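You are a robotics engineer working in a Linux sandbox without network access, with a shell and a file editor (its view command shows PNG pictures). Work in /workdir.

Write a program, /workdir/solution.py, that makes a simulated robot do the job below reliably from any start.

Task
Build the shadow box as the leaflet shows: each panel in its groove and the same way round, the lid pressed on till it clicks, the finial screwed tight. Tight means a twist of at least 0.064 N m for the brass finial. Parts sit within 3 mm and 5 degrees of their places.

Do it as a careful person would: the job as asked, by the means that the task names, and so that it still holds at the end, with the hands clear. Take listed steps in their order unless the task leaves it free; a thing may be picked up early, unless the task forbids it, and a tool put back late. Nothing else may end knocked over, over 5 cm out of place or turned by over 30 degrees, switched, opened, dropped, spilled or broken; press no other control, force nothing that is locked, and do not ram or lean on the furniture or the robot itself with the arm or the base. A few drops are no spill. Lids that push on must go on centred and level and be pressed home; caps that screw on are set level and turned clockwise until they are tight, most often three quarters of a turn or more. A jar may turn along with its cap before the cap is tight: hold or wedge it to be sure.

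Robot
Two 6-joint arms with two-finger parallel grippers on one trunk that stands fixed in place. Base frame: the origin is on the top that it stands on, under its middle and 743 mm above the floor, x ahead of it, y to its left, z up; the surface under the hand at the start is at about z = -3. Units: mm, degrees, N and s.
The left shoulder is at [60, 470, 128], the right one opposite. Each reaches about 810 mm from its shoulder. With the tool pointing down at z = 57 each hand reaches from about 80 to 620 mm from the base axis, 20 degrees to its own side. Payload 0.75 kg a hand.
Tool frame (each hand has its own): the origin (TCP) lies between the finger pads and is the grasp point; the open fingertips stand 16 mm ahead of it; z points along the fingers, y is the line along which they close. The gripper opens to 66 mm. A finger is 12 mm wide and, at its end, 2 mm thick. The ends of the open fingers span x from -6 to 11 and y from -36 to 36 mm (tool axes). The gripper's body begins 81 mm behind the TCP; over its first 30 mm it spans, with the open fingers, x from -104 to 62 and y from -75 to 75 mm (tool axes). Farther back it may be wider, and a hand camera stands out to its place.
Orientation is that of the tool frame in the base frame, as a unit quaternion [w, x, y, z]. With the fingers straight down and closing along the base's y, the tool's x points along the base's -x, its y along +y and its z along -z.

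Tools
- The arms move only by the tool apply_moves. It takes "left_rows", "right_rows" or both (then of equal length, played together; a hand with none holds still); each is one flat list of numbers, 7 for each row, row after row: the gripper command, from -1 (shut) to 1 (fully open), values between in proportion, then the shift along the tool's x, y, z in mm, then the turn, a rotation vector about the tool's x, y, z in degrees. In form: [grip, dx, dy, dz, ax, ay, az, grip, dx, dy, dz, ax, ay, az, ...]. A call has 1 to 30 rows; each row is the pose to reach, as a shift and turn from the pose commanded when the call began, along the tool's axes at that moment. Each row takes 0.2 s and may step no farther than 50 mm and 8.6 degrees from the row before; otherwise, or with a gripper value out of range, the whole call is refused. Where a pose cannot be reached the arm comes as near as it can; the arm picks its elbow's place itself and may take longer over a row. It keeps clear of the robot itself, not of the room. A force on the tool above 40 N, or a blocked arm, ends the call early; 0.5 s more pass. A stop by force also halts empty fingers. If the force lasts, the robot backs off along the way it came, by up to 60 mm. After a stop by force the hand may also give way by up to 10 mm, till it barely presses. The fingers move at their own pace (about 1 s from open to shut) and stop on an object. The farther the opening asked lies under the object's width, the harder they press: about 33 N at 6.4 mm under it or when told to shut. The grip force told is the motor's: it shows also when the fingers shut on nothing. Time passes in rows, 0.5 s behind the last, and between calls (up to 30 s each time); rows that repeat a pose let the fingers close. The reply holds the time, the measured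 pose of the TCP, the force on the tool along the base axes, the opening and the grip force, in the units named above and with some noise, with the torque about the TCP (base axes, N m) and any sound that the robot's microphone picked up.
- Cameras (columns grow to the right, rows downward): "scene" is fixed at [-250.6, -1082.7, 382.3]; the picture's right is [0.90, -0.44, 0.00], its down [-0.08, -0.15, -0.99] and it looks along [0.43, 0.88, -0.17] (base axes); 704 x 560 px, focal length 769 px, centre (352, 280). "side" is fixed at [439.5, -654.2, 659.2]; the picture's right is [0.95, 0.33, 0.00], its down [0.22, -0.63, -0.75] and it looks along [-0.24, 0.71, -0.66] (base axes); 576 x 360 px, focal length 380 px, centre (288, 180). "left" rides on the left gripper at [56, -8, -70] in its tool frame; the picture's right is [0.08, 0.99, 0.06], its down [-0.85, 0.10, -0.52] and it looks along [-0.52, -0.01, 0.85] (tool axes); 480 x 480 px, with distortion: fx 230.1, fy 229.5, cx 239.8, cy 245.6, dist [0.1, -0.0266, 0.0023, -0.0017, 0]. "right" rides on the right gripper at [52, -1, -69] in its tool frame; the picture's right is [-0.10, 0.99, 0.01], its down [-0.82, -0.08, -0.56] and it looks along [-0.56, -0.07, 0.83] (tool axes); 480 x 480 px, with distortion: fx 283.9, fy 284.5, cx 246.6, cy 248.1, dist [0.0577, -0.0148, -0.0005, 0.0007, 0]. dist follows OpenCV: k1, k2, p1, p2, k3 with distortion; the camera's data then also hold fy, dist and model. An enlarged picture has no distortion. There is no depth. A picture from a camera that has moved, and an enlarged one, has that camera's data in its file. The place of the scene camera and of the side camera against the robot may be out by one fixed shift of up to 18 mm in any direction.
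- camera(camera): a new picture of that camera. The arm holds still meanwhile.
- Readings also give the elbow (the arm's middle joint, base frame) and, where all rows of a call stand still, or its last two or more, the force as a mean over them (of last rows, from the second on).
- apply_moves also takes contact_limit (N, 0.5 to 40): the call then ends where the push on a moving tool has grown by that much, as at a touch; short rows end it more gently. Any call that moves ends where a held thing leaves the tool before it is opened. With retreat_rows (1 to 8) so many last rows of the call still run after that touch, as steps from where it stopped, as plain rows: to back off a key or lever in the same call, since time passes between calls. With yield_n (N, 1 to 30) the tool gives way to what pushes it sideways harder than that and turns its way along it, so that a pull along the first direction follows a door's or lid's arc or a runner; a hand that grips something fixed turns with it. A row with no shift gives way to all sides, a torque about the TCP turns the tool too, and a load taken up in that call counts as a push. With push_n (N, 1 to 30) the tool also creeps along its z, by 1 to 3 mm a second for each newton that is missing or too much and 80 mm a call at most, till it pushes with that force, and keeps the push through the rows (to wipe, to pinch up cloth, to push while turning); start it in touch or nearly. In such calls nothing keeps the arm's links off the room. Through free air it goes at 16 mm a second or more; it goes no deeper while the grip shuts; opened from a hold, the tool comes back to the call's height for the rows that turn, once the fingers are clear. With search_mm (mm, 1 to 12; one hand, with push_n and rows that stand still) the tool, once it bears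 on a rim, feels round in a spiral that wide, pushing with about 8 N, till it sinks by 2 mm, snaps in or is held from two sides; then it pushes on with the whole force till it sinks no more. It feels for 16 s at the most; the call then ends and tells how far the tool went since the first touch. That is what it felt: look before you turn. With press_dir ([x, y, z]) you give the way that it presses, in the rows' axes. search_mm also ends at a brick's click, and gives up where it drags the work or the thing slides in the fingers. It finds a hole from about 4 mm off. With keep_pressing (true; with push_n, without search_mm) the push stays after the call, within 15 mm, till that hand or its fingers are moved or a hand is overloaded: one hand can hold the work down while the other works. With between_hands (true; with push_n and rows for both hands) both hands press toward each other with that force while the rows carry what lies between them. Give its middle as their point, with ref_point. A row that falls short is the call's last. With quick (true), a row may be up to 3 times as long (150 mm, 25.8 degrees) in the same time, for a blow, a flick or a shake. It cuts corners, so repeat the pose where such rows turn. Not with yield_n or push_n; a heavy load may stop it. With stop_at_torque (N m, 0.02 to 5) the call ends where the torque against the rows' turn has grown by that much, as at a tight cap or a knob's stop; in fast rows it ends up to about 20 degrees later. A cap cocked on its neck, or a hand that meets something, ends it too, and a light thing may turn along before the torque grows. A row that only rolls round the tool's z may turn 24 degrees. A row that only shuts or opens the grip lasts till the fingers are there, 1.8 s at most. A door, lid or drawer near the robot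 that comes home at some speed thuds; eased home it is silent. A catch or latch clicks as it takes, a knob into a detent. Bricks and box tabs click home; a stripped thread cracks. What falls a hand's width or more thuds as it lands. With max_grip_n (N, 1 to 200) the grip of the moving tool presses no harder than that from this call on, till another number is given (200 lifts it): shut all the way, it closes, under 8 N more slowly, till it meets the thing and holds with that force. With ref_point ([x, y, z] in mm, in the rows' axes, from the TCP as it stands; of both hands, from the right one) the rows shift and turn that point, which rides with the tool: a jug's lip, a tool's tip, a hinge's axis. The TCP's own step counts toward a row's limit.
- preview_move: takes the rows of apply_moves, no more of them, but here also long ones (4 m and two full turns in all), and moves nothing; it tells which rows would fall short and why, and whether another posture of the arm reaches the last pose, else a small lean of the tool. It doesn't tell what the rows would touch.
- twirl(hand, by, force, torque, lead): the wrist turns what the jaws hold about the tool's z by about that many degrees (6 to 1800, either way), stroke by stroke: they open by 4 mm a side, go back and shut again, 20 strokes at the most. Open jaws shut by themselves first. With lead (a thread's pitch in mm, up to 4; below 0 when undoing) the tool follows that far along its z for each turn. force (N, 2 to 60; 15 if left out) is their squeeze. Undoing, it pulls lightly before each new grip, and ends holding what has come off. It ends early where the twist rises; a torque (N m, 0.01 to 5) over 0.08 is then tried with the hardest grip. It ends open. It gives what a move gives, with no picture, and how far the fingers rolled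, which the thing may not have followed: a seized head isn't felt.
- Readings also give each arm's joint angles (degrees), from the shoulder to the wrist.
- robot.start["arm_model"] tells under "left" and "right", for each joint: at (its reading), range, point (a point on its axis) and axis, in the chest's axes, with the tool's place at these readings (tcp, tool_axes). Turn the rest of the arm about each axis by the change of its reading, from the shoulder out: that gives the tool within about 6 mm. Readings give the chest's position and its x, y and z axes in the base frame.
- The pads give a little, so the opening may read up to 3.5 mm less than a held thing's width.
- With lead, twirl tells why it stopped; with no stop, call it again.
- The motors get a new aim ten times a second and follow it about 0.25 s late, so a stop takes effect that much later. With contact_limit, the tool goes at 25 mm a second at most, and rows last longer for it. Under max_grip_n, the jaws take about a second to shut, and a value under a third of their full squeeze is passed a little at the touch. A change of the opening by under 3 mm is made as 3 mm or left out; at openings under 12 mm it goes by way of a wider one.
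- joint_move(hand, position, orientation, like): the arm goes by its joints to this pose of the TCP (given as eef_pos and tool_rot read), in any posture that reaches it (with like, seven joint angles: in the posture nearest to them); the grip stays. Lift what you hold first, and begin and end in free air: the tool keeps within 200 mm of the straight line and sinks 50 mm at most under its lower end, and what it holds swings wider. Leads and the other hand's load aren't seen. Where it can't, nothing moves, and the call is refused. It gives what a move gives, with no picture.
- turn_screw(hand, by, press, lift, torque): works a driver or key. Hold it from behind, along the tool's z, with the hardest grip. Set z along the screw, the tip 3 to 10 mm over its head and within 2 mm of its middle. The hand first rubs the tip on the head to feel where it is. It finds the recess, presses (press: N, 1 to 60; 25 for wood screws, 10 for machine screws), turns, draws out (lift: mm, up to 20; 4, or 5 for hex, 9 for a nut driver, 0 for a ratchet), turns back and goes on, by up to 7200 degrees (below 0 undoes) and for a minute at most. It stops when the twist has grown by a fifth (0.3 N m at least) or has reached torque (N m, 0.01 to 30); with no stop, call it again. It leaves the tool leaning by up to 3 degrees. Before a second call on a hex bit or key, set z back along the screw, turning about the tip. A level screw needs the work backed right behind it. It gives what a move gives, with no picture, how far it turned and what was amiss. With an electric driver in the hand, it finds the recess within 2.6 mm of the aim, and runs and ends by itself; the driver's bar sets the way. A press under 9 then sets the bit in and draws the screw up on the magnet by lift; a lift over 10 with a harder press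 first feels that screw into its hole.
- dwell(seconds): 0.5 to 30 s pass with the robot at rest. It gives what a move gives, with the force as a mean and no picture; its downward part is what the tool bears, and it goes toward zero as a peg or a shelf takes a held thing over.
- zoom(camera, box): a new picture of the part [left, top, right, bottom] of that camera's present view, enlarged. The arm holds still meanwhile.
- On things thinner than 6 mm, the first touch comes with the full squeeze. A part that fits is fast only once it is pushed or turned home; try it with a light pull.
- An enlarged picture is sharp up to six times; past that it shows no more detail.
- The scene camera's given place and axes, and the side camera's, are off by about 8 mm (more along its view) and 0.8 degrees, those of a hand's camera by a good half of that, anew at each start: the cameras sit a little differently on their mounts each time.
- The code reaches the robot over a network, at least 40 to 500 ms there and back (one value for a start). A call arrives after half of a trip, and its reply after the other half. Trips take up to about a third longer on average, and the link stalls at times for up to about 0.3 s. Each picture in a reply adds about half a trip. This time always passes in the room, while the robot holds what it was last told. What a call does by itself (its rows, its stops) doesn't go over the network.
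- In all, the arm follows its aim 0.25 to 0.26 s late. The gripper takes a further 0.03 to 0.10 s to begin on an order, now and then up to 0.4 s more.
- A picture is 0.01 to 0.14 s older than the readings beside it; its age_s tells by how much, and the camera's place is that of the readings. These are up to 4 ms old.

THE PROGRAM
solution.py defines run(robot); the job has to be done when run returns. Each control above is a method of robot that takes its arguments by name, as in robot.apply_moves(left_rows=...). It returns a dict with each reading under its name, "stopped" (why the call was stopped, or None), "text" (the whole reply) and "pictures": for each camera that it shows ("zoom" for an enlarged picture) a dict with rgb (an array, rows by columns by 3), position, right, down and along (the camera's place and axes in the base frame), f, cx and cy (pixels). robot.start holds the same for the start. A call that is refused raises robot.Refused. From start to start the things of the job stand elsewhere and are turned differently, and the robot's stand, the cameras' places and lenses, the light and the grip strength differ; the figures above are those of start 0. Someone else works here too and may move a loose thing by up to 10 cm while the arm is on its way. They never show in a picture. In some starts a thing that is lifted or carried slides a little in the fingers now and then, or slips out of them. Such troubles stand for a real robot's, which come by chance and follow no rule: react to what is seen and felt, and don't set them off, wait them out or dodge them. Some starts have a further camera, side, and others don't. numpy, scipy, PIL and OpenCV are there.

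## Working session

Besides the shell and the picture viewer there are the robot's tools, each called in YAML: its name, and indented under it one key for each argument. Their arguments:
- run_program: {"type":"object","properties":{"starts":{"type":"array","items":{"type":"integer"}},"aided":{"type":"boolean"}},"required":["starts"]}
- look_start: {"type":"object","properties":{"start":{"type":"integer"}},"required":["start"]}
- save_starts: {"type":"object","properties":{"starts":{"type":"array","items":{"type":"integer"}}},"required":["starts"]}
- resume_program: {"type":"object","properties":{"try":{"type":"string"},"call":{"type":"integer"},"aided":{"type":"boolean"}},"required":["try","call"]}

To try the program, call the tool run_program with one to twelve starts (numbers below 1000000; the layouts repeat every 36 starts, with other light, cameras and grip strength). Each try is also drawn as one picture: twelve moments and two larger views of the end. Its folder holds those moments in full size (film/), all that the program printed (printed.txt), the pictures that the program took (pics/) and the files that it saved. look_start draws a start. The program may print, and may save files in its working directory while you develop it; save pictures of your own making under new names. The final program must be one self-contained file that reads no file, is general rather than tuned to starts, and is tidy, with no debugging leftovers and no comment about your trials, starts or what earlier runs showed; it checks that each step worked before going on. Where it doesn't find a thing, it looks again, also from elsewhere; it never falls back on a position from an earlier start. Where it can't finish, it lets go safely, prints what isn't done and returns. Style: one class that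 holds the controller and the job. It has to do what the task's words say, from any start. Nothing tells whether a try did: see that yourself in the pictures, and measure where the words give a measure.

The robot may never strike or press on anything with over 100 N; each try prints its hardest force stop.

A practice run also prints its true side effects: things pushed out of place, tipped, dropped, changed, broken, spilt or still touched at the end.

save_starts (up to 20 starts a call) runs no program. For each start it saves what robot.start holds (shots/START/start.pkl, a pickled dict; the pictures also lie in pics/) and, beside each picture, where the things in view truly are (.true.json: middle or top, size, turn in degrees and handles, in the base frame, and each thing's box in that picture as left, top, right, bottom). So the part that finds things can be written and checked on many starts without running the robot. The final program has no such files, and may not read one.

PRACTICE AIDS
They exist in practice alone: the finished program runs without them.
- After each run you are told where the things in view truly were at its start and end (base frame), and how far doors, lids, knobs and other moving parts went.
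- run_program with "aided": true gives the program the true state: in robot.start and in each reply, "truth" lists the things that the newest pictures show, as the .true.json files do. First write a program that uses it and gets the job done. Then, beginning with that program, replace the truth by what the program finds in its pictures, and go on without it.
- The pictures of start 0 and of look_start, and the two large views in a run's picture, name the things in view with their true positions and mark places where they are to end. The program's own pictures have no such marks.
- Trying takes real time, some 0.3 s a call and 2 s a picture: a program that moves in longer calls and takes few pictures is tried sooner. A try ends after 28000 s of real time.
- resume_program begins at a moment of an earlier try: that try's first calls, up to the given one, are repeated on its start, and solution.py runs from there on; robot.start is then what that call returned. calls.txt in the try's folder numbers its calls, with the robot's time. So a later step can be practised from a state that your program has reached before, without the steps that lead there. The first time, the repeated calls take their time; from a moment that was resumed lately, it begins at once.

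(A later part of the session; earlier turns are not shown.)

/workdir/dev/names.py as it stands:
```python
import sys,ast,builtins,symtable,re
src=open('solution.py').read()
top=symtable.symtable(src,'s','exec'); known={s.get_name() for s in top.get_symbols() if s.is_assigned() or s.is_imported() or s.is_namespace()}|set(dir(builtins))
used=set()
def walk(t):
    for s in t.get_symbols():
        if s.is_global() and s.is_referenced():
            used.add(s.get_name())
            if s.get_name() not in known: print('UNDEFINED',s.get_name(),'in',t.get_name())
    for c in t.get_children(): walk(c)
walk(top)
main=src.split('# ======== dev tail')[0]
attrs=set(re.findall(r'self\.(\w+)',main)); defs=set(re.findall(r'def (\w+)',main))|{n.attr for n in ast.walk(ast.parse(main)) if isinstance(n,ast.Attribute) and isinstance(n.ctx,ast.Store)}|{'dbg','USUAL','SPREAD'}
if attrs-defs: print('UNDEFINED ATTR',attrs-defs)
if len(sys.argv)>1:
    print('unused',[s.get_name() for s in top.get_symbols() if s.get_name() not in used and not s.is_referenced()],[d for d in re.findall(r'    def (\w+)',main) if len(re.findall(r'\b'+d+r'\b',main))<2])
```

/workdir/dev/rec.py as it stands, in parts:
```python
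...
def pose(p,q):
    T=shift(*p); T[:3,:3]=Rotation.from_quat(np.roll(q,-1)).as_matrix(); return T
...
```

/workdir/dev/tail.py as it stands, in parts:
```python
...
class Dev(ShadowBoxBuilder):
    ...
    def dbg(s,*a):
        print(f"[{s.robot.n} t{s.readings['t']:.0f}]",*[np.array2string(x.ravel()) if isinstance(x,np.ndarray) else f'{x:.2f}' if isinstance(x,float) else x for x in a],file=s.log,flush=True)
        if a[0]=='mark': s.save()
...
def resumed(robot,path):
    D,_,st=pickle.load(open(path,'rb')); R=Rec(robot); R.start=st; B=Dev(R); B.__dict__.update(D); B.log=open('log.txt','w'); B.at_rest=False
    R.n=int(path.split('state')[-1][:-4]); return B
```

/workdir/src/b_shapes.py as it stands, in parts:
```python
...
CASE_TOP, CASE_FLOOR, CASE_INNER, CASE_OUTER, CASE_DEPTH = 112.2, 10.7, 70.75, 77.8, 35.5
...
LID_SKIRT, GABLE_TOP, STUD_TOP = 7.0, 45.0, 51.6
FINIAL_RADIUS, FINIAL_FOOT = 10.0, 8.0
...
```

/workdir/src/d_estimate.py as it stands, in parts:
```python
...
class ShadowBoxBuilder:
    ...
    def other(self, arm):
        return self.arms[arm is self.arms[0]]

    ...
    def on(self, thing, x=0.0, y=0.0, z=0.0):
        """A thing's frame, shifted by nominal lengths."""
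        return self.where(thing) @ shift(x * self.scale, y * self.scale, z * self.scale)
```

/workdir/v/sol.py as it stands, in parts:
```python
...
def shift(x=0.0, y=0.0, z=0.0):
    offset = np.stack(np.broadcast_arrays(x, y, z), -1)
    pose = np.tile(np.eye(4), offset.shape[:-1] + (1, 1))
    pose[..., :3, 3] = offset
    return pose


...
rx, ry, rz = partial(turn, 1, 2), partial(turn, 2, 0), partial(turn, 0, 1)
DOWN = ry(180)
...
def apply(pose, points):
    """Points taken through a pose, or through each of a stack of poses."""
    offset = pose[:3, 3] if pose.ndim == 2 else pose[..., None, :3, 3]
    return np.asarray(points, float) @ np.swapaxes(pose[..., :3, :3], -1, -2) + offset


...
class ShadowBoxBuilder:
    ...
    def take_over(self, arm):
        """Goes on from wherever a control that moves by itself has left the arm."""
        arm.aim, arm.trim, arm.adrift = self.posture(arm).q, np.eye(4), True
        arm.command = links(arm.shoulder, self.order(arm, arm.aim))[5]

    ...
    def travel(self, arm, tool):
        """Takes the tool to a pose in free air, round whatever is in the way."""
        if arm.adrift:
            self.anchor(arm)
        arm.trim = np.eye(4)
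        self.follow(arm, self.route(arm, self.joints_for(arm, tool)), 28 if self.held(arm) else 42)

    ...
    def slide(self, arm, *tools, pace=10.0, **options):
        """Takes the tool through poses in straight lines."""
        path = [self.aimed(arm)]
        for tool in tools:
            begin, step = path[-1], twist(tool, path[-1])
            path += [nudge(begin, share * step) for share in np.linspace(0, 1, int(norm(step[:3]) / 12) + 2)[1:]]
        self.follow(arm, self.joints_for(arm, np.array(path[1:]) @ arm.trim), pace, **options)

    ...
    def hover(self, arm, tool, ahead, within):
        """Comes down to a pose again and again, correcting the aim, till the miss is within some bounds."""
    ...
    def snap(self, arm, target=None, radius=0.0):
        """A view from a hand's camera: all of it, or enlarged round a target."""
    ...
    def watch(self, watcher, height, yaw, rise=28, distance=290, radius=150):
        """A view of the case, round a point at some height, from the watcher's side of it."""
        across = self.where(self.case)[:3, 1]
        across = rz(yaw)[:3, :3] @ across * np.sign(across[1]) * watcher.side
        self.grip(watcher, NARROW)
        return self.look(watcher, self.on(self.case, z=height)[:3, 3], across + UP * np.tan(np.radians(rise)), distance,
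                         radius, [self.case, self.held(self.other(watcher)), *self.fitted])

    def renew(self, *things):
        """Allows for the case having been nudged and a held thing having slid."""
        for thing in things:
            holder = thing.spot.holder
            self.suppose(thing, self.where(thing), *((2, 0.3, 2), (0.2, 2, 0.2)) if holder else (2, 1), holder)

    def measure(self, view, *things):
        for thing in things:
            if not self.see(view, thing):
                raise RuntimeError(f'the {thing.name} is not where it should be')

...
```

```bash
cd /workdir && cat src/e_motion.py
```

```text
    # ------------------------------------------------------------------------------------ keeping clear

    def room(self, points, ignore=(), arm=None):
        """How far points are from the fixtures, the things and, if one arm is named, the other."""
        bodies = [(part, np.eye(4)) for part in FIXTURES + self.unexplored]
        bodies += [(t.hull, self.placing(t)) for t in self.things
                   if t.spot and not any(t is other for other in ignore) and not (arm and t.spot.holder is arm)]
        flat = points.reshape(-1, 3)
        gaps = [(planes[:, :3] @ flat.T + planes[:, 3:]).max(0) for planes in (b.planes @ inv(p) for b, p in bodies)]
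        if arm:
            opposite = self.other(arm)
            gaps += [norm(flat - middle, axis=1) - radius - 10
                     for middle, radius in zip(*arm_balls(self.posture(opposite).frames, opposite.opening))]
        return np.min(gaps, 0).reshape(points.shape[:-1])

    def held(self, arm):
        return next((t for t in self.things if t.spot and t.spot.holder is arm), None)

    def clearance(self, arm, q, ignore=()):
        """The least gap round an arm and what it holds, for each row of joint angles."""
        frames = links(arm.shoulder, np.atleast_2d(q))
        points, radii = arm_balls(frames, arm.opening)
        own = norm(points[:, :6, None] - points[:, None, 8:], axis=-1) - radii[:6, None] - radii[8:] + 25
        thing = self.held(arm)
        if thing:
            points = np.concatenate([points, apply(frames[5] @ self.placing(thing, thing.spot.pose), thing.skin)], 1)
            radii = np.pad(radii, (0, len(thing.skin)))
        gaps = np.minimum(self.room(points, ignore, arm), points[..., 2] - self.table) - radii
        return np.minimum(gaps.min(1), own.min((1, 2)))

    def ease(self, arm, tools, ignore=()):
        """The clearance at each of a stack of tool poses; far below zero where the joints can't do it."""
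        q = solve_joints(arm.shoulder, tools)
        gaps, fine = np.full(q.shape[:-1], -1e3), within_limits(q)
        if fine.any():
            gaps[fine] = np.concatenate([self.clearance(arm, part, ignore)
                                         for part in np.array_split(q[fine], fine.sum() // 300 + 1)])
        return gaps

    def route(self, arm, goal):
        """Joint angles to pass on a clear way to goal."""
        start = self.posture(arm).q
        need = min(22, *self.clearance(arm, [start, goal])) - 4
        ways = [[start, goal]]
        for lift in np.linspace(0.1, 1.3, 150):
            ends = np.array([start, goal])
            vias = ends + np.minimum(lift * self.random.uniform(0.3, 1, (2, 1)), 1) * (RAISED - ends) * [0, 1, 1, 1, 1, 0]
            vias += lift * self.random.normal(size=(2, 6)) * [8, 4, 4, 8, 8, 8]
            ways.append([start, *np.clip(vias, JOINT_LOW, JOINT_HIGH), goal])
        for way in ways:
            if all(self.clearance(arm, np.linspace(a, b, int(norm((b - a) / [2, 2, 2, 3, 3, 6])) + 2)).min() >= need
                   for a, b in zip(way, way[1:])):
                return way[1:]
        raise RuntimeError(f'the {arm.name} arm has no clear way')

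    # ------------------------------------------------------------------------------------ moving

    def call(self, control, arm, **arguments):
        """Runs a control that moves an arm, and raises if it was stopped."""
        try:
            self.readings = control(**arguments)
        except self.robot.Refused as refusal:
            raise RuntimeError(f'refused: {refusal}') from refusal
        self.at_rest = False
        if self.readings['stopped']:
            arm.command, arm.aim, arm.trim = self.read_tool(arm), self.posture(arm).q, np.eye(4)
            raise RuntimeError(f"stopped: {self.readings['stopped']}")

    def send(self, arm, poses, **options):
        for first in range(0, len(poses), 20):
            batch = poses[first:first + 20]
            steps = inv(arm.command) @ batch
            rows = np.c_[np.full(len(steps), arm.opening / 33 - 1), steps[:, :3, 3],
                         Rotation.from_matrix(steps[:, :3, :3]).as_rotvec(degrees=True)]
            self.call(self.robot.apply_moves, arm, **{arm.name + '_rows': rows.ravel().tolist()}, **options)
            arm.command = batch[-1]

    def order(self, arm, q):
        """The joint command that brings an arm to true joint angles, given its sag and friction."""
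        torques = weight_torques(links(arm.shoulder, q))
        return q - self.joint_errors(arm, torques) + SAG * torques + FRICTION * arm.way

    def take_over(self, arm):
        """Goes on from wherever a control that moves by itself has left the arm."""
        arm.aim, arm.trim, arm.adrift = self.posture(arm).q, np.eye(4), True
        arm.command = links(arm.shoulder, self.order(arm, arm.aim))[5]

    def anchor(self, arm):
        """Makes the robot's commanded pose the one that is kept here. For free air."""
        quaternion = np.roll(Rotation.from_matrix(arm.command[:3, :3]).as_quat(), 1)
        self.call(self.robot.joint_move, arm, hand=arm.name, position=arm.command[:3, 3].tolist(),
                  orientation=quaternion.tolist(), like=self.readings[arm.name + '_joint angles'])
        arm.adrift = False

    def grip(self, arm, opening):
        """Opens or shuts the fingers, and gives the opening that they reach."""
        if opening != arm.opening:
            arm.opening = opening
            self.send(arm, np.array([arm.command] * 3))
        return self.readings[arm.name + '_opening']

    def follow(self, arm, path, pace=40.0, **options):
        """Passes through true joint angles, at pace mm a row."""
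        poses = [arm.command]
        for q in path:
            arm.way, arm.aim = np.clip(arm.way + (q - arm.aim) / 0.2, -1, 1), q
            begin, order = solve_joints(arm.shoulder, poses[-1]), self.order(arm, q)
            for count in itertools.count(2):
                leg = links(arm.shoulder, np.linspace(begin, order, count))[5]
                steps = inv(leg[:-1]) @ leg[1:]
                if norm(steps[:, :3, 3], axis=1).max() < pace and Rotation.from_matrix(
                        steps[:, :3, :3]).magnitude().max() < np.radians(min(8, pace / 3)):
                    break
            poses += list(leg[1:])
        self.send(arm, np.array(poses[1:] + poses[-1:]), **options)

    def joints_for(self, arm, tools):
        q = solve_joints(arm.shoulder, tools)
        if not ((q > JOINT_LOW - 5) & (q < JOINT_HIGH + 5)).all():
            raise RuntimeError(f'out of reach for the {arm.name} arm')
        return q

    def travel(self, arm, tool):
        """Takes the tool to a pose in free air, round whatever is in the way."""
        if arm.adrift:
            self.anchor(arm)
        arm.trim = np.eye(4)
        self.follow(arm, self.route(arm, self.joints_for(arm, tool)), 28 if self.held(arm) else 42)

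    def park(self, arm):
        home = shift(240, 290 * arm.side, 330) @ DOWN
        if norm(twist(home, self.posture(arm).tool) * np.repeat([1, 200], 3)) > 30:
            self.travel(arm, home)

    def aimed(self, arm):
        """The pose that the tool was last sent to."""
        return links(arm.shoulder, arm.aim)[5] @ inv(arm.trim)

    def slide(self, arm, *tools, pace=10.0, **options):
        """Takes the tool through poses in straight lines."""
        path = [self.aimed(arm)]
        for tool in tools:
            begin, step = path[-1], twist(tool, path[-1])
            path += [nudge(begin, share * step) for share in np.linspace(0, 1, int(norm(step[:3]) / 12) + 2)[1:]]
        self.follow(arm, self.joints_for(arm, np.array(path[1:]) @ arm.trim), pace, **options)

    @staticmethod
    def trim(arm, step, ahead):
        """Corrects the coming moves by step (shift along and turn about the tool's axes) at a point ahead of the TCP.

        The sideways part is left to the wrist, since the larger joints stick in small moves.
        """
        step = np.clip(step, -6, 6)
        x, y = np.degrees(step[:2] / (HAND + ahead))
        arm.trim = arm.trim @ shift(z=step[2] - HAND) @ ry(x) @ rx(-y) @ rz(step[3]) @ shift(z=HAND)

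    def miss(self, arm, tool, ahead):
        """The shift along and the turn about the tool's axes that a point ahead of the TCP lacks."""
        error = shift(z=-ahead) @ inv(self.posture(arm).tool) @ tool @ shift(z=ahead)
        return np.r_[error[:3, 3], heading(error)]

    def approach(self, arm, tools, ahead=0.0):
        """Halts at each of some poses to correct the aim."""
        for count, tool in enumerate(tools):
            self.slide(arm, tool, pace=6)
            self.trim(arm, self.miss(arm, tool, ahead) * (0.4 if count else 0.8), ahead)

    def hover(self, arm, tool, ahead, within):
        """Comes down to a pose again and again, correcting the aim, till the miss is within some bounds."""
        for count in range(8):
            self.slide(arm, tool @ shift(z=-12), tool, pace=4)
            miss = self.miss(arm, tool, ahead)
            if (np.abs(miss) < np.multiply(within, 1 + count / 8)).all():
                break
            self.trim(arm, miss * (0.5 if count else 0.8), ahead)

    # ------------------------------------------------------------------------------------ looking

    def snap(self, arm, target=None, radius=0.0):
        """A view from a hand's camera: all of it, or enlarged round a target."""
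        if not self.at_rest:
            self.readings, self.at_rest = self.robot.dwell(seconds=0.5), True
        lens = self.robot.start['pictures'][arm.name]
        width = len(lens['rgb'])
        middle, half = np.full(2, width / 2), width / 2
        if target is not None:
            local = apply(inv(self.posture(arm).camera), target)
            slopes = local[:2] / max(local[2], 1)
            half = np.clip(lens['f'] * radius / norm(local) * (1 + slopes @ slopes), 40, half)
            slopes *= 1 + lens.get('dist', [0])[0] * slopes @ slopes
            middle = np.clip(slopes * lens['f'] + (lens['cx'], lens['cy']), half, width - half)
        reply = self.robot.zoom(camera=arm.name, box=np.r_[middle - half, middle + half].astype(int).tolist())
        view = self.make_view(arm, reply['pictures']['zoom'])
        return view if arm.tone is None else self.balance(view)

    def look(self, arm, target, toward, distance, radius=1e3, past=(), fresh=False):
        """Takes a hand's camera to about a distance from a target, in about a direction, and gives its view.

        The things in past may lie in the line of sight. With fresh, postures unlike earlier ones are preferred.
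        """
        count, uniform = 5000, self.random.uniform
        toward = unit(np.asarray(toward, float))
        lines = unit(toward + self.random.normal(size=(count, 3)) * uniform(0, 0.7, (count, 1)))
        far, aside = uniform(0.85, 1.35, count), uniform(-14, 14, count)
        tools = (shift(*target) @ rz(np.degrees(np.arctan2(lines[:, 1], lines[:, 0]))) @ ry(angle(lines, UP))
                 @ shift(z=far * distance) @ DOWN @ rz(uniform(0, 360, count)) @ rx(-21) @ ry(aside) @ inv(arm.mount))
        q = solve_joints(arm.shoulder, tools)
        cost = angle(lines, toward) + 40 * np.abs(far - 1) + 0.2 * np.abs(aside)
        if fresh:
            earlier = np.array([s.read[arm.name] for s in self.sightings if s.arm is arm] + [self.posture(arm).q])
            cost -= 0.5 * norm((q[:, None] - earlier) * [1, 1, 1, 1, 1, 0.6], axis=2).min(1)
        else:
            cost += 0.03 * norm(q - self.posture(arm).q, axis=1) + 12 * (tools @ arm.mount)[:, 2, 1]
        order = np.argsort(cost)
        order = order[within_limits(q[order])]
        for batch in np.array_split(order, len(order) // 150 + 1) if len(order) else ():
            sight = target + lines[batch, None] * np.linspace(40, distance * 0.8, 7)[:, None]
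            hidden = np.maximum(20 - self.room(sight, past, arm).min(1), 0)
            fine = self.clearance(arm, q[batch]) > 25
            if fine.any():
                self.travel(arm, tools[batch[fine][(cost[batch] + hidden)[fine].argmin()]])
                return self.snap(arm, target, radius)
        raise RuntimeError(f'the {arm.name} arm has nowhere to look from')

    def look_at(self, arm, thing, toward, slack=0.0, **options):
        return self.look(arm, self.middle(thing), toward, 150 + 1.2 * thing.radius, thing.radius + 20 + slack,
                         self.things, **options)

    def nearest_arm(self, point):
        return self.arms[int(point[1] < 0)]
```

```bash
cd /workdir && cat src/f_job.py
```

```text
    # ------------------------------------------------------------------------------------ finding things

    def take_stock(self):
        """Finds the things on the table, and calibrates both arms on the case."""
        for arm in self.arms:
            x, y = self.posture(arm).tool[:2, 3] * 0.85 + arm.shoulder[:2] * 0.15
            self.slide(arm, shift(x, y, 305) @ DOWN, shift(240, 290 * arm.side, 330) @ DOWN, pace=40)
            self.grip(arm, NARROW)
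        self.survey = []
        for arm in self.arms:
            views = []
            for y, yaw, pitch in (260, 90, 18), (230, 90, 0), (140, 90, -15), (200, 25, -24):
                self.travel(arm, shift(230, y * arm.side, 330) @ rz(-yaw * arm.side) @ ry(pitch) @ DOWN)
                views.append(self.snap(arm))
            if arm.tone is None:
                arm.tone = commonest_colour(np.vstack([v.features[:180:4, ::4].reshape(-1, 3) for v in views[:3]]))
                views = [self.balance(view) for view in views]
            self.survey += views
            self.park(arm)
        self.find(self.case, self.survey)
        self.find(self.leaflet, self.survey)
        self.unexplored = self.unexplored[:1]
        for arm in self.arms:
            seen = 0
            for slack, x, y in (50, 0, 0.3), (25, 0.6, 0.6), (10, -0.6, 0.6), (0, 0, 1.4), (0, 0, 0), (0, -0.3, 0.8):
                seen += self.see(self.look_at(arm, self.case, (x, y * arm.side, 1), slack, fresh=True), self.case)
            self.park(arm)
            if seen < 4:
                raise RuntimeError('the case was not seen well enough')
        for thing in self.lid, *self.boards:
            self.find(thing, self.survey)
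        self.find_panels(self.panels)
        self.unexplored = []
        self.find(self.finial, self.survey)

    def find(self, thing, views=()):
        """Finds a thing in some views, or else by looking round the table from more and more places."""
        lying = np.concatenate([rz(np.arange(0, 360, 30)) @ ry(tilt) for tilt in (90, 60)] + [[np.eye(4)]])
        attitudes, xs, ys = {
            'case': (rz(np.arange(0, 360, 15)), (80, 480), (-220, 220)),
            'leaflet': (rz(np.arange(-114, -65, 8)), (260, 620), (-280, 280)),
            'left board': (rz(np.arange(0, 180, 10)), (0, 550), (80, 500)),
            'right board': (rz(np.arange(0, 180, 10)), (0, 550), (-500, -80)),
            'lid': (shift(z=12) @ rz(np.arange(0, 180, 12)), (-60, 550), (-520, 520)),
            'finial': (np.concatenate([shift(z=z) @ lying for z in (8, 23)]), (-100, 560), (-560, 580)),
        }[thing.name]

        def allowed(x, y):
            return xs[0] < x < xs[1] and ys[0] < y < ys[1]

        def found_in(pictures):
            if thing is not self.finial:
                return self.locate(thing, pictures, attitudes, allowed)
            for glint in [point for point in self.glints(pictures) if allowed(*point[:2])][:2]:
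                arm = self.nearest_arm(glint)
                close = [self.look(arm, glint, (x, 0, 1), 200, 45, self.boards) for x in both(0.4)]
                if self.locate(thing, close, attitudes, allowed):
                    return True
            return False

        last = [self.middle(thing)] * 2 if thing.spot else []
        thing.spot = None
        if views and found_in(views):
            return
        places = np.c_[tuple(grid((120, 330), (-300, -100, 100, 300, 420), [0]))]
        places = sorted(places, key=lambda place: norm(place - (last[0] if last else (np.mean(xs), np.mean(ys), 0))))
        for place in last + places:
            arm = self.nearest_arm(place)
            self.park(self.other(arm))
            self.grip(arm, NARROW)
            sideways = np.r_[0.3 * unit(self.random.normal(size=2)), 0]
            if found_in([self.look(arm, place, UP + sign * sideways, 370, past=self.things) for sign in (1, -1)]):
                return
        raise RuntimeError(f'the {thing.name} is not to be found')

    def glints(self, views):
        """Places near the table where small patches of brass show, the clearest first."""
        found = []
        for view in views:
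            view.pose = self.posture(view.arm, view.read).camera
            brass = likeness(view.features, BRASS)
            patch = cv2.GaussianBlur(brass, (0, 0), 3) - 1.5 * cv2.GaussianBlur(brass, (0, 0), 14)
            pixels = np.argwhere((patch == ndimage.maximum_filter(patch, 25)) & (patch > 0.12))[:, ::-1]
            eye, lines = view.pose[:3, 3], sight_lines(view, pixels)
            points = eye + lines * (self.table + 15 - eye[2]) / np.minimum(lines[:, 2:], -1e-3)
            printed = cast(view, pixels, [(self.leaflet.rough, self.placing(self.leaflet))])[1] >= 0
            found += zip(patch[tuple(pixels[~printed].T[::-1])], points[~printed])
        places = []
        for _, point in sorted(found, key=lambda entry: -entry[0]):
            if all(norm(point - place) > 40 for place in places):
                places.append(point)
        return places

    def find_panels(self, panels):
        """Looks at each board from both sides, and places the panels in its slots."""
        views = []
        for arm, board in zip(self.arms, self.boards):
            self.park(self.other(arm))
            views.append([self.look(arm, self.on(board, z=45)[:3, 3], (self.where(board) @ rx(tilt))[:3, 2], 330, 160,
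                                    self.things) for tilt in both(22)])
            self.find(board, views[-1])
        self.sort_panels(views, panels)
        for panel in panels:
            if not any([self.see(view, panel) for view in views[panel.slot[0] is self.boards[1]]]):
                raise RuntimeError(f'the {panel.name} is not in any slot')

    # ------------------------------------------------------------------------------------ handling

    def check_again(self, arm, thing):
        """Looks from where the hand is whether a thing is still in its place, and notes small shifts."""
        self.suppose(thing, self.where(thing), (2.5, 2.5, 1), (0.7, 0.7, 2))
        if not self.see(self.snap(arm, self.middle(thing), thing.radius + 25), thing):
            raise RuntimeError(f'the {thing.name} is no longer where it was')

    def pick(self, arm, thing, grasp, width, opening):
        """Grips a thing where it is width thick. grasp is the tool's pose in the thing's frame."""
        self.park(self.other(arm))
        self.travel(arm, self.where(thing) @ grasp @ shift(z=-80))
        self.grip(arm, max(opening, 50))
        self.check_again(arm, thing)
        self.grip(arm, opening)
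        self.approach(arm, self.where(thing) @ grasp @ shift(z=[-30, -18, -8, 0]), 10)
        reached = self.grip(arm, 0)
        if not -3.6 < reached - width * self.scale < 2:
            raise RuntimeError(f'the {thing.name} is not between the fingers')
        tool = self.posture(arm).tool
        in_hand = nudge(inv(grasp), twist(inv(tool) @ self.where(thing), inv(grasp)) * [1, 0, 1, 0, 1, 0])
        self.suppose(thing, tool @ in_hand, (2, 0.5, 2), (0.4, 2, 0.4), arm)

    def lift(self, arm, height):
        self.slide(arm, shift(z=height) @ self.aimed(arm))

    def tool_for(self, thing, pose):
        """Where the tool has to be for the thing that it holds to have a pose."""
        return pose @ inv(thing.spot.pose)

    def let_go(self, arm, opening):
        """Opens the fingers and draws the hand back along them."""
        thing = self.held(arm)
        if thing:
            self.suppose(thing, self.where(thing), 5, 4)
        self.grip(arm, opening)
        self.slide(arm, self.aimed(arm) @ shift(z=-55), pace=15)

    # ------------------------------------------------------------------------------------ the case

    def place_case(self):
        """Stands the case where both hands reach over it and each camera can face the panels."""
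        case = self.case
        x, y, skew, flip = grid(np.arange(150, 301, 10), np.arange(-60, 61, 10), (0, -15, 15, -30, 30), (0, 180))
        places = np.concatenate([[self.where(case)], shift(x, y, self.table) @ rz(skew + flip)])
        gaps = self.room(apply(self.placing(case, places), case.skin), [case]).min(1)
        elbow = np.min([solve_joints(self.nearest_arm(self.middle(panel)).shoulder,
                                     places @ shift(0, groove * self.scale, 242 * self.scale) @ DOWN)[:, 2]
                        for panel, groove in zip(self.panels, GROOVES)], 0)
        cost = (np.abs((heading(places) + 90) % 180 - 90) ** 2 / 100 + norm(places[:, :2, 3] - (205, 0), axis=1) / 10
                + np.maximum(45 - gaps, 0) / 3 + 100 * (gaps < 12) + np.maximum(45 - elbow, 0) ** 2 / 15)
        if cost[0] < cost.min() + 6:
            return
        best = np.argsort(cost)[:60]
        along, tilt, flip = grid((0, -18, 18), (0, -15, 15, -28, 28), (0, 180))
        grasps = shift(along, 33.5 * self.scale, CASE_TOP * self.scale - 6) @ ry(tilt) @ rz(flip) @ DOWN @ shift(-4)
        plans = []
        for arm in self.arms:
            self.park(arm)
        for arm in self.arms:
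            tools = places[np.r_[0, best], None] @ grasps
            fine = np.all([self.ease(arm, poses, [case]) > 10
                           for poses in (tools, tools @ shift(z=-80), shift(z=70) @ tools)], 0)
            roll = solve_joints(arm.shoulder, tools)[..., 5]
            total = (cost[best, None] + np.abs(along) / 4 + np.abs(tilt) / 8 + np.abs(roll[1:] - roll[0]) / 60
                     + 1e3 * ~(fine[0] & fine[1:]))
            place, grasp = np.unravel_index(total.argmin(), total.shape)
            plans.append((total.min(), arm, places[best[place]], grasps[grasp]))
        total, arm, place, grasp = min(plans, key=lambda plan: plan[0])
        if total > 1e3:
            raise RuntimeError('no hand can bring the case near')
        self.pick(arm, case, grasp, 4, 26)
        self.lift(arm, 30)
        self.travel(arm, self.tool_for(case, shift(z=30) @ place))
        self.approach(arm, [self.tool_for(case, shift(z=18) @ place)])
        self.slide(arm, self.tool_for(case, shift(z=-1) @ place), pace=4)
        self.let_go(arm, 26)
        if not self.see(self.look_at(arm, case, (0, 0.4 * arm.side, 1), 20), case):
            raise RuntimeError('the case is not where it was put')

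    # ------------------------------------------------------------------------------------ the panels

    def watch(self, watcher, height, yaw, rise=28, distance=290, radius=150):
        """A view of the case, round a point at some height, from the watcher's side of it."""
        across = self.where(self.case)[:3, 1]
        across = rz(yaw)[:3, :3] @ across * np.sign(across[1]) * watcher.side
        self.grip(watcher, NARROW)
        return self.look(watcher, self.on(self.case, z=height)[:3, 3], across + UP * np.tan(np.radians(rise)), distance,
                         radius, [self.case, self.held(self.other(watcher)), *self.fitted])

    def renew(self, *things):
        """Allows for the case having been nudged and a held thing having slid."""
        for thing in things:
            holder = thing.spot.holder
            self.suppose(thing, self.where(thing), *((2, 0.3, 2), (0.2, 2, 0.2)) if holder else (2, 1), holder)

    def measure(self, view, *things):
        for thing in things:
            if not self.see(view, thing):
                raise RuntimeError(f'the {thing.name} is not where it should be')

    def fit_panel(self, panel, groove):
        case = self.case
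        if not panel.spot.holder:
            self.take_panel(panel)
        arm = panel.spot.holder
        watcher = self.other(arm)

        def entry(height, inset=1.8, tilt=5.0):
            """The tool's pose with the panel's lower right corner so high over the case and so far from its wall."""
            corner = self.on(case, CASE_INNER - inset, groove, CASE_TOP + height) @ ry(tilt)
            return self.tool_for(panel, corner @ shift(-PANEL_HALF * self.scale, 0, PANEL_HEIGHT * self.scale))

        def corners():
            """The panel's lower corners, from the groove's mouth."""
            return apply(inv(self.on(case, 0, groove, CASE_TOP)) @ self.placing(panel), lower_corners)

        lower_corners = box(both(PANEL_HALF), [0], [-PANEL_HEIGHT])
        self.travel(arm, entry(17))
        self.renew(case, panel)
        view = self.watch(watcher, 155, -25)
        self.dbg('facing', self.fit(view, panel, rz(180)).support, self.fit(view, panel).support)
        if self.fit(view, panel, rz(180)).support > self.fit(view, panel).support:
            self.suppose(panel, self.where(panel) @ rz(180), (2, 0.5, 2), (0.4, 2, 0.4), arm)
            self.measure(view, panel, case)
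            self.park(watcher)
            self.travel(arm, entry(17))
        else:
            self.measure(view, panel, case)
        self.measure(self.watch(watcher, 155, 25), panel, case)

        # The low corner goes in first and is led against the wall, which leaves all the play to the other one.
        self.hover(arm, entry(5), 105, (0.6, 1, 2, 0.3))
        self.slide(arm, entry(-4), pace=3)
        self.dbg('in', corners())
        trim = arm.trim
        gap = CASE_INNER * self.scale - corners()[1, 0]
        self.trim(arm, np.r_[(0.9 + 0.6 * gap) * self.where(case)[:3, 0] @ entry(0)[:3, :3], 0], 105)
        self.slide(arm, entry(-5), entry(-19), pace=2)
        self.dbg('down', corners())
        self.renew(case, panel)
        self.measure(self.snap(watcher, self.on(case, z=120)[:3, 3], 135), panel, case)
        self.dbg('seen', corners())
        if corners()[:, 2].max() > -2 or np.abs(corners()[:, 1]).max() > 4:
            self.lift(arm, 36)
            raise RuntimeError(f'the {panel.name} did not enter its groove')
        arm.trim = trim
        self.approach(arm, [entry(-22, 1, 2.5)] + [entry(-depth, 0.75, 0) for depth in (30, 50, 70)], 60)
        self.dbg('deep', corners())
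        self.slide(arm, entry(-82 if groove == GROOVES[0] else -87, 0.75, 0), pace=5)
        self.dbg('end', corners())
        self.let_go(arm, 13)
        seat = self.on(case, 0, groove, CASE_FLOOR + PANEL_HEIGHT)
        self.suppose(panel, seat, (1, 1, 3), 0.5)
        self.renew(case)
        view = self.watch(watcher, 90, 0, 50)
        self.see(view, case), self.see(view, panel)
        self.dbg('seat', corners())
        self.fitted.append(panel)

    def take_panel(self, panel):
        """Draws a panel out of its slot by the middle of its top edge."""
        arm = self.nearest_arm(self.middle(panel))
        tilt, flip = grid((0, -12, 12), (0, 180))
        grasps = shift(z=-10) @ ry(tilt) @ rz(flip) @ DOWN @ shift(-4, 0, -15)
        tools = self.where(panel) @ grasps
        over = self.on(self.case, z=CASE_TOP + PANEL_HEIGHT + 20)
        gaps = np.min([self.ease(arm, poses, [panel]) for poses in (tools, shift(z=130) @ tools)], 0)
        cost = np.maximum(25 - gaps, 0) + np.abs(tilt) + np.abs(solve_joints(arm.shoulder, tools)[:, 5]) / 60
        cost += 500 * ~within_limits(solve_joints(arm.shoulder, over @ grasps))
        self.pick(arm, panel, grasps[cost.argmin()], 3, 22)
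        self.lift(arm, 125)
```

```bash
cd /workdir && cat src/g_top.py src/h_run.py; cat dev/tail.py; cat build.sh; cat lg
```

```text
    # ------------------------------------------------------------------------------------ the lid

    def take_lid(self):
        """Lifts the lid by the middle of its gable."""
        lid = self.lid
        arm = self.nearest_arm(self.middle(lid))
        tilt, flip = grid((0, -12, 12, -24, 24), (0, 180))
        grasps = shift(z=27 * self.scale) @ ry(tilt) @ rz(flip) @ DOWN @ shift(-2, 0, -8)
        tools = self.where(lid) @ grasps
        gaps = np.min([self.ease(arm, poses, [lid]) for poses in (tools, tools @ shift(z=-80), shift(z=60) @ tools)], 0)
        cost = 3 * np.maximum(12 - gaps, 0) + np.abs(tilt) + np.abs(solve_joints(arm.shoulder, tools)[:, 5]) / 60
        self.pick(arm, lid, grasps[cost.argmin()], 12, 34)
        self.lift(arm, 60)

    def fit_lid(self):
        case, lid = self.case, self.lid
        if not lid.spot.holder:
            self.take_lid()
        arm = lid.spot.holder
        watcher = self.other(arm)
        seats = self.on(case, z=CASE_TOP) @ rz([0, 180])
        flip = rz(180 * np.abs(solve_joints(arm.shoulder, self.tool_for(lid, seats))[:, 5]).argmin())

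        def over(height):
            return self.tool_for(lid, self.on(case, z=CASE_TOP + height) @ flip)

        def offset():
            return twist(inv(self.on(case, z=CASE_TOP - LID_SKIRT) @ flip) @ self.where(lid), np.eye(4)) * [1, 1, 1, 57, 57, 57]

        self.travel(arm, over(20))
        self.renew(case, lid)
        for yaw in -35, 35:
            self.measure(self.watch(watcher, 115, yaw, 22, 250, 125), lid, case)
        self.hover(arm, over(4), 35, (0.6, 0.6, 1.5, 0.25))
        self.dbg('mark', offset())
        self.slide(arm, over(-8), pace=3)
        self.dbg('set', offset())
        self.send(arm, np.array([arm.command] * 10), push_n=28)
        self.take_over(arm)
        self.dbg('pressed', offset())
        self.let_go(arm, 30)
        self.renew(case)
        self.measure(self.snap(watcher, self.on(case, z=100)[:3, 3], 125), lid, case)
        self.dbg('seat', offset())
        self.fitted.append(lid)

    # ------------------------------------------------------------------------------------ the finial

    def stand_finial(self):
        """Takes the lying finial with the hand leaning toward its point, and sets it down leaning the other way.

        Where the hand has no room to lean enough, the finial is only laid down where it has.
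        """
        finial = self.finial
        arm = self.nearest_arm(self.middle(finial))
        self.park(self.other(arm))
        self.grip(arm, 34)
        pose = self.where(finial)
        self.suppose(finial, shift(*pose[:3, 3]) @ rz(heading(pose @ ry(-90))) @ ry(lean(pose)), 1, 1)

        def holds(slant, flip, sideways=0):
            return rz(sideways) @ ry(-slant) @ rz(flip) @ DOWN @ shift(-4, 0, -8.5)

        def roomy(tools):
            gaps = [self.ease(arm, poses, [finial]) - need for poses, need in (
                (tools, 0), (tools @ shift(z=-25), 13), (tools @ shift(z=-80), 18), (shift(z=45) @ tools, 18))]
            return np.min(gaps + [38 - lean(tools @ DOWN)], 0)

        slant, flip, sideways = grid(np.arange(30, 121, 6), (0, 180), (0, -10, 10))
        grasps = holds(slant, flip, sideways)
        best = np.argmin(np.maximum(slant, 50) + np.abs(sideways) + 20 * np.maximum(-roomy(self.where(finial) @ grasps), 0)
                         + 0.1 * lean(self.where(finial) @ grasps @ DOWN))
        tilt = slant[best] - 35 if slant[best] < 62 else 90
        height = self.scale * (FINIAL_FOOT * np.cos(np.radians(tilt)) + FINIAL_RADIUS * abs(np.sin(np.radians(tilt))))
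        x, y, yaw = grid(np.arange(100, 451, 25), arm.side * np.arange(130, 481, 25), np.arange(0, 360, 30))
        places = shift(x, y, self.table + height) @ rz(yaw)
        afterwards = holds(0, 0) if tilt < 90 else ry(90) @ holds(54, 0)
        cost = (20 * np.maximum(-np.minimum(roomy(places @ ry(tilt) @ grasps[best]), roomy(places @ afterwards)), 0)
                + np.maximum(70 - self.room(places[:, :3, 3], [finial]), 0)
                + np.abs(norm(places[:, :2, 3] - arm.shoulder[:2], axis=1) - 320) / 10
                + np.abs(solve_joints(arm.shoulder, places @ ry(tilt) @ grasps[best])[:, 3]) / 10)
        place = places[cost.argmin()] @ ry(tilt)
        self.dbg('plan', slant[best], flip[best], sideways[best], roomy(self.where(finial) @ grasps)[best], place[:3, 3], cost.min())
        self.pick(arm, finial, grasps[best], 2 * FINIAL_RADIUS, 34)
        self.lift(arm, 45)
        self.travel(arm, self.tool_for(finial, shift(z=45) @ place))
        self.approach(arm, self.tool_for(finial, shift(z=[25, 12, 0]) @ place))
        self.let_go(arm, 34)
        self.find(finial)

    def take_finial(self):
        """Stands the finial up, and lifts it from above by its barrel."""
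        finial = self.finial
        for _ in range(4):
            if lean(self.where(finial)) > 15:
                self.stand_finial()
        if lean(self.where(finial)) > 15:
            raise RuntimeError('the finial does not stand')
        arm = self.nearest_arm(self.middle(finial))
        self.suppose(finial, shift(*self.where(finial)[:3, 3]), 1, 0.1)
        grasps = rz(np.arange(0, 360, 20)) @ DOWN @ shift(z=-10)
        tools = self.where(finial) @ grasps
        cost = np.abs(solve_joints(arm.shoulder, tools)[:, 5]) / 60 + sum(
            np.maximum(20 - self.ease(arm, tools @ shift(z=-back), [finial]), 0) for back in (0, 20, 80))
        self.pick(arm, finial, grasps[cost.argmin()], 2 * FINIAL_RADIUS, 34)
        self.lift(arm, 45)

    def fit_finial(self):
        lid, finial = self.lid, self.finial
        if not finial.spot.holder:
            self.take_finial()
        arm = finial.spot.holder
        watcher = self.other(arm)

        def over(height):
            """The upright tool, with the finial's foot so high over the stud."""
            foot = apply(finial.spot.pose, (0, 0, -FINIAL_FOOT * self.scale))
            return shift(*self.on(lid, z=STUD_TOP + height)[:3, 3]) @ rz(-90 * arm.side) @ DOWN @ shift(*-foot)

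        self.travel(arm, over(18))
        self.dbg('mark')

    # ------------------------------------------------------------------------------------ all of it

    def run(self):
        self.take_stock()
        self.place_case()
        for panel, groove in zip(self.panels, GROOVES):
            self.fit_panel(panel, groove)
        self.fit_lid()
        self.fit_finial()


def run(robot):
    ShadowBoxBuilder(robot).run()


# ======== dev tail
import pickle, time, os, sys, traceback
np.set_printoptions(suppress=True,precision=1,linewidth=220)
cv2.setNumThreads(1)
class Rec:
    def __init__(s,r): s.r=r; s.start=r.start; s.Refused=r.Refused; s.f=open('rec.pkl','wb'); pickle.dump(r.start,s.f); s.n=0; s.last=r.start
    def __getattr__(s,name):
        def f(**kw):
            try: out=getattr(s.r,name)(**kw)
            except s.Refused as e: pickle.dump((name,kw,str(e)),s.f); raise
            s.n+=1; o=dict(out); o['pictures']={k:{**p,'rgb':cv2.imencode('.png',p['rgb'])[1]} for k,p in (out.get('pictures') or {}).items()}
            pickle.dump((name,kw,o),s.f); s.f.flush(); s.last=out; return out
        return f
class Dev(ShadowBoxBuilder):
    nv=0; draw_all=False; out='.'
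    def dbg(s,*a):
        print(f"[{s.robot.n} t{s.readings['t']:.0f}]",*[np.array2string(x.ravel()) if isinstance(x,np.ndarray) else f'{x:.2f}' if isinstance(x,float) else x for x in a],file=s.log,flush=True)
        if a[0]=='mark': s.save()
    def save(s):
        pickle.dump(({k:v for k,v in s.__dict__.items() if k not in('robot','log','survey','lastfit','out')},None,s.robot.start),open(f'{s.out}/state{s.robot.n}.pkl','wb'))
    def make_view(s,arm,p):
        v=super().make_view(arm,p); v.rgb=p['rgb']; s.nv+=1; v.id=s.robot.n
        for t in s.robot.last.get('truth') or []: s.truth[t['name']]=t
        return v
    def fit(s,*a,**k):
        s.lastfit=super().fit(*a,**k); return s.lastfit
    def overlay(s,v,t,pose,tag=''):
        im=v.rgb[:,:,::-1].copy(); P=s.placing(t,pose); c=visible_edges(v,t.solids,P,s.screens(v,t),6)
        for p,bd in zip(project(v,apply(P,c.points))[0],c.border): cv2.circle(im,tuple((p*8).astype(int).tolist()),7,(255,0,255) if bd else (255,0,0),-1,cv2.LINE_AA,3)
        cv2.imwrite(f'{s.out}/o{v.id:03d}_{t.name.split()[0]}{tag}.jpg',im)
    def see(s,v,t):
        before=s.expectation(v.arm,v.read,t.spot)[0]; ok=super().see(v,t); f=s.lastfit
        s.dbg('  see' if ok else '  MISS',v.id,v.arm.name[0],t.name,f.share,f.count,twist(s.expectation(v.arm,v.read,t.spot)[0],before)*[1,1,1,57,57,57],*(['misfit',s.sightings[-1].misfit] if ok else []))
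        if s.draw_all or not ok: s.overlay(v,t,f.pose,'' if ok else '_x')
        if f.share>.5:
            u=np.random.default_rng(1).integers(0,480,(3000,2)); d,p,_=cast(v,u*1.,[(t.solids,s.placing(t,f.pose))]); k=(p>=0)&(d<cast(v,u*1.,s.screens(v,t))[0])
            pickle.dump((t.name,v.id,f.share,p[k][:40],v.features[u[k,1],u[k,0]][:40]),open(s.out+'/col.pkl','ab'))
        if t.spot.holder and 'pane' in t.name:
            X,Z=np.meshgrid(np.arange(-75,75,.25),np.arange(5,-105,-.25)); u=project(v,apply(s.placing(t,f.pose),np.stack([X,0*X,Z],-1)))[0]
            cv2.imwrite(f'{s.out}/r{v.id:03d}_{t.name.split()[0]}.jpg',cv2.remap(v.rgb[:,:,::-1],u.astype(np.float32),None,cv2.INTER_CUBIC))
        return ok
    def miss(s,*a):
        m=super().miss(*a); s.trims.append(m); return m
    trims=[]
    def approach(s,*a,**k):
        s.trims=[]; r=super().approach(*a,**k); s.dbg('  approach',*s.trims); return r
    def hover(s,*a,**k):
        s.trims=[]; r=super().hover(*a,**k); s.dbg('  hover',*s.trims); return r
    def call(s,control,arm,**kw):
        try: super().call(control,arm,**kw)
        finally:
            x=[l for l in s.readings.get('text','').split('\n') if l and not l.startswith(('t:','left_','right_','chest','left joints','right joints'))]
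            if x: s.dbg('  TEXT',x)
    def grip(s,arm,o):
        r=super().grip(arm,o)
        if o==0: s.dbg('  grip',r)
        return r
def traced(name):
    f=getattr(ShadowBoxBuilder,name)
    def g(s,*a,**k):
        s.dbg('>',name,*[x.name for x in a if hasattr(x,'name')],'cpu',int(time.process_time()),'scale',f'{s.scale:.4f}')
        if name in ('fit_lid','fit_finial'): s.save()
        try: return f(s,*a,**k)
        except RuntimeError as e: s.dbg('FAIL',name,str(e)); raise
    setattr(Dev,name,g)
for n in 'take_stock find find_panels pick place_case fit_panel fit_lid fit_finial stand_finial screw_finial recover let_go inspect'.split():
    if hasattr(ShadowBoxBuilder,n): traced(n)
def run(robot):
    B=Dev(Rec(robot)); B.log=open('log.txt','w'); B.truth={}
    try: B.run()
    except RuntimeError as e: print('ERR',e)
    finally: B.dbg('END cpu',int(time.process_time()))
def resumed(robot,path):
    D,_,st=pickle.load(open(path,'rb')); R=Rec(robot); R.start=st; B=Dev(R); B.__dict__.update(D); B.log=open('log.txt','w'); B.at_rest=False
    R.n=int(path.split('state')[-1][:-4]); return B
#!/bin/bash
# build.sh [clean]: concatenates src into solution.py (with the dev tail unless clean); keeps a copy under the next run number
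cd /workdir; mkdir -p builds; n=$(printf %03d $((10#$(ls runs | tail -1 | cut -c1-3)+1)))
cat src/[a-y]_*.py > builds/$n.py
if [ "$1" = clean ]; then cp builds/$n.py solution.py; else cat builds/$n.py dev/tail.py $1 > solution.py; fi
python -c "import ast;ast.parse(open('solution.py').read())" && echo built $n $(wc -l < builds/$n.py) lines
python dev/names.py
#!/bin/bash
# lg RUN FROMPATTERN [lines]
for r in /workdir/runs/$1*; do echo == $(basename $r); sed -n "/$2/,\$p" $r/log.txt | tr -s ' ' | sed 's/ cpu.*//; s/ t[0-9]*\]/]/; s/\[ /[/g; s/ \]/]/g; s/-0\. /0 /g; s/\. / /g; s/misfit/m/' | grep -Ev "${4:-^$}" | cut -c1-170 | head -${3:-60}; done
```

```bash
cd /workdir && ./lg 021 fit_lid 90; ls runs/021_start109 runs/021_start111 | head -100; tail -5 runs/021_start109/calls.txt
```

```text
== 021_start109
[364] > fit_lid
[364] > pick right lid
[369] see 369 r lid 0.86 630 [-0.2 -1 1.2 0 -0.4 -0.2] m 0.27
[374] approach [-0.2 0.1 0 -0.] [-0.8 -0.4 0.1 -0.2] [0.6 0.1 0.1 -0.1] [-1.1 0.7 0.3 -0.1]
[375] grip 10.20
[380] see 380 l lid 0.89 546 [-0.6 0.2 0.1 -0.1 0 -0.] m 1.54
[380] see 380 l case 0.72 322 [-1.5 -1 0 0 0 0.] m 2.10
[384] see 384 l lid 0.89 547 [0.2 0.1 0.1 0 0.1 -0.1] m 1.89
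[384] see 384 l case 0.78 363 [-0.1 -0.2 0 0 0 -0.2] m 4.52
[387] hover [-0.9 -0.3 -0.2 0.1] [-0.1 1 1 -0.] [0.1 -0.3 -1.8 0.]
[387] mark [0.1 0.3 8.5 0.1 -0.4 0.]
[388] set [0.2 0.4 2.2 0.2 -0.5 -0.]
[389] TEXT ['heard: snap']
[389] pressed [1.3 1.8 -3.4 2.2 -1.1 -0.1]
[389] > let_go right
[393] see 393 l lid 0.93 540 [-0.7 -0.7 4.1 -2.2 1.4 -0.2] m 0.00
[393] see 393 l case 0.97 159 [0.6 0.3 0 0 0 -0.] m 1.05
[393] seat [0 0.8 0.8 0 0.4 -0.3]
[393] > fit_finial
[393] > stand_finial
[396] plan 54 180 0 1.42 [375 405 7.9] 0.89
[396] > pick left finial
[401] see 401 l finial 0.77 116 [-0.3 1 -0.2 -0.1 -0.3 -0.3] m 0.28
[406] approach [1.6 1.1 -0.5 -0.1] [-0.8 0.3 0.9 0.] [0 -0.5 -0.5 0.] [-0.2 -0.2 1.5 0.]
[407] grip 17.30
[413] approach [-1.8 0 1.4 -0.2] [-0.6 -0.3 0.7 0.2] [0.2 -0.4 0 0.2]
[413] > let_go left
[415] > find finial
[428] see 428 l finial 0.89 139 [-0.7 0.2 -0.5 0.1 -1.1 -0.3] m 0.12
[428] see 425 l finial 0.88 131 [0.5 -0.1 1.1 0 0.6 0.] m 0.39
[428] > pick left finial
[432] see 432 l finial 0.86 129 [0 0 -0.1 0 0.1 0.1] m 0.10
[437] approach [0.8 0.4 0.9 -0.6] [-0.6 0.3 -0.6 -0.2] [-0.2 0.4 0.1 -0.2] [0.3 -0.9 0 0.3]
[438] grip 17.00
[441] mark
[441] END
== 021_start111
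[368] > fit_lid
[368] > pick right lid
[375] see 375 r lid 0.85 788 [-0.9 -0.3 -0.8 0.3 -0.1 0.1] m 0.10
[380] approach [1.1 -0.5 0.1 0.3] [0.6 -0.2 -0.9 0.1] [-0.4 0.6 0.1 -0.4] [0.4 0 0 -0.2]
[381] grip 11.90
[386] see 386 l lid 0.91 631 [1.3 -0.1 -0.3 0.2 -0.2 -0.] m 0.78
[386] see 386 l case 0.73 336 [0.4 0 0 0 0 -0.2] m 1.02
[391] see 391 l lid 0.92 639 [-0.1 -0.1 0.1 0 0 0.1] m 0.64
[391] see 391 l case 0.80 233 [0.2 0 0 0 0 0.] m 1.56
[394] hover [-0.6 0.6 1.3 0.1] [-0.1 0.1 -2.5 -0.1] [-0.1 -0.3 -0.2 -0.2]
[394] mark [-0.1 0.3 11.4 0.1 -0.1 -0.2]
[395] set [0.2 0.9 1.2 0.3 -0.2 -0.2]
[396] TEXT ['heard: snap']
[396] pressed [0.6 1.6 0.1 2.4 -0.8 -0.3]
[396] > let_go right
[400] see 400 l lid 0.93 667 [-0.9 -1.1 0.5 -2.5 0.6 0.3] m 0.00
[400] see 400 l case 0.96 125 [0.1 -0.1 0 0 0 0.1] m 0.66
[400] seat [-0.5 0.6 0.6 -0.1 -0.2 -0.]
[400] > fit_finial
[400] > stand_finial
[403] plan 54 180 0 1.58 [425 430 11.5] 5.70
[403] > pick left finial
[408] see 408 l finial 0.82 154 [-0.1 0.2 0 -0.1 0.1 -0.1] m 0.10
[413] TEXT ["left hand out of reach, approached as far as the arm can: row 1 (row 1: the arm would meet the robot's body; short by 5.0 mm and 0.0 degrees)"]
[413] approach [-0.7 0.8 0.8 0.] [0.1 -1.5 0 -0.1] [0.2 -0.5 1 0.1] [0.3 -0.7 8.9 0.1]
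[414] grip 19.70
[421] approach [-10.1 4.2 6.4 -0.1] [-3.1 2.1 -0.8 0.1] [-2.3 1.4 1.6 0.1]
[421] > let_go left
[423] > find finial
[436] see 433 l finial 0.89 140 [-0.4 -0.1 -0.6 -0.2 0.4 0.4] m 0.03
[436] see 436 l finial 0.87 138 [0.1 0.1 -0.2 0.1 -0.4 -0.1] m 0.23
[436] > pick left finial
[440] see 440 l finial 0.85 138 [-0.3 0.2 0.1 -0.1 0 -0.1] m 0.04
[445] approach [-7.3 0.7 9.7 0.2] [-2.4 0.1 2.3 -0.1] [-0.7 0.5 2.9 -0.] [-0.6 0.1 1.7 0.]
[446] grip 20.10
[449] mark
[449] END
runs/021_start109:
calls.txt
col.pkl
film
film.png
log.txt
o009_lid_x.jpg
o012_lid_x.jpg
o015_left_x.jpg
o015_lid_x.jpg
o018_lid_x.jpg
o023_left_x.jpg
o026_left_x.jpg
o029_lid_x.jpg
o032_lid_x.jpg
pics
printed.txt
r146_sky.jpg
r150_sky.jpg
r155_sky.jpg
r183_hills.jpg
r188_hills.jpg
r195_hills.jpg
r223_village.jpg
r227_village.jpg
r232_village.jpg
r260_forest.jpg
r264_forest.jpg
r269_forest.jpg
r299_stag.jpg
r304_stag.jpg
r311_stag.jpg
r339_clear.jpg
r346_clear.jpg
r352_clear.jpg
rec.pkl
solution.py
state364.pkl
state387.pkl
state393.pkl
state441.pkl

runs/021_start111:
calls.txt
col.pkl
film
film.png
log.txt
o015_left_x.jpg
o018_lid_x.jpg
o023_left_x.jpg
o029_lid_x.jpg
o032_left_x.jpg
o032_lid_x.jpg
pics
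printed.txt
r144_sky.jpg
r148_sky.jpg
r154_sky.jpg
r182_hills.jpg
r187_hills.jpg
r193_hills.jpg
r223_village.jpg
r228_village.jpg
r235_village.jpg
r263_forest.jpg
r267_forest.jpg
r273_forest.jpg
r303_stag.jpg
r308_stag.jpg
r317_stag.jpg
r345_clear.jpg
r352_clear.jpg
r358_clear.jpg
rec.pkl
solution.py
state368.pkl
state394.pkl
state400.pkl
state449.pkl
437 988.5 s apply_moves
438 990.3 s apply_moves
439 993.1 s apply_moves
440 998.0 s apply_moves
441 998.9 s apply_moves
```

```bash
cd /workdir && cat > dev/x.py <<'EOF'

def run(robot):
    t=robot.start['t']
    B=resumed(robot,'/workdir/runs/021_start109/state441.pkl' if abs(t-998.9)<2 else '/workdir/runs/021_start111/state449.pkl'); s=B
    s.readings=robot.start
    lid,finial=s.lid,s.finial; arm=finial.spot.holder; watcher=s.other(arm)
    def over(height):
        foot = apply(finial.spot.pose, (0, 0, -FINIAL_FOOT * s.scale))
        return shift(*s.on(lid, z=STUD_TOP + height)[:3, 3]) @ rz(-90 * arm.side) @ DOWN @ shift(*-foot)
    def off():
        P=inv(s.on(lid,z=GABLE_TOP))@s.on(finial,z=-FINIAL_FOOT)
        return np.r_[P[:3,3],P[:2,2]*57]
    def rd(): return [np.array(s.readings[arm.name+'_wrist_force']),np.array(s.readings[arm.name+'_wrist_torque'])*100,s.readings[arm.name+'_opening']]
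    try:
        s.take_over(arm); s.travel(arm,over(18))
        s.renew(finial)
        for yaw in -40,40:
            s.measure(s.watch(watcher,CASE_TOP+55,yaw,10,200,95),finial,lid)
        s.dbg('inhand',finial.spot.pose[:3,3],finial.spot.pose[:3,2]*57)
        s.hover(arm,over(3),18,(.5,.5,1.5,9))
        s.dbg('mark',off(),*rd())
        for h in 0,-1.5,-3,-4.5:
            s.slide(arm,over(h),pace=2); s.dbg('low',h,off(),*rd())
            v=s.snap(watcher,s.on(lid,z=55)[:3,3],40)
        s.dbg('mark',off(),*rd())
    except RuntimeError as e: print('ERR',e)
EOF
./build.sh dev/x.py
```

```text
built 022 1411 lines
```

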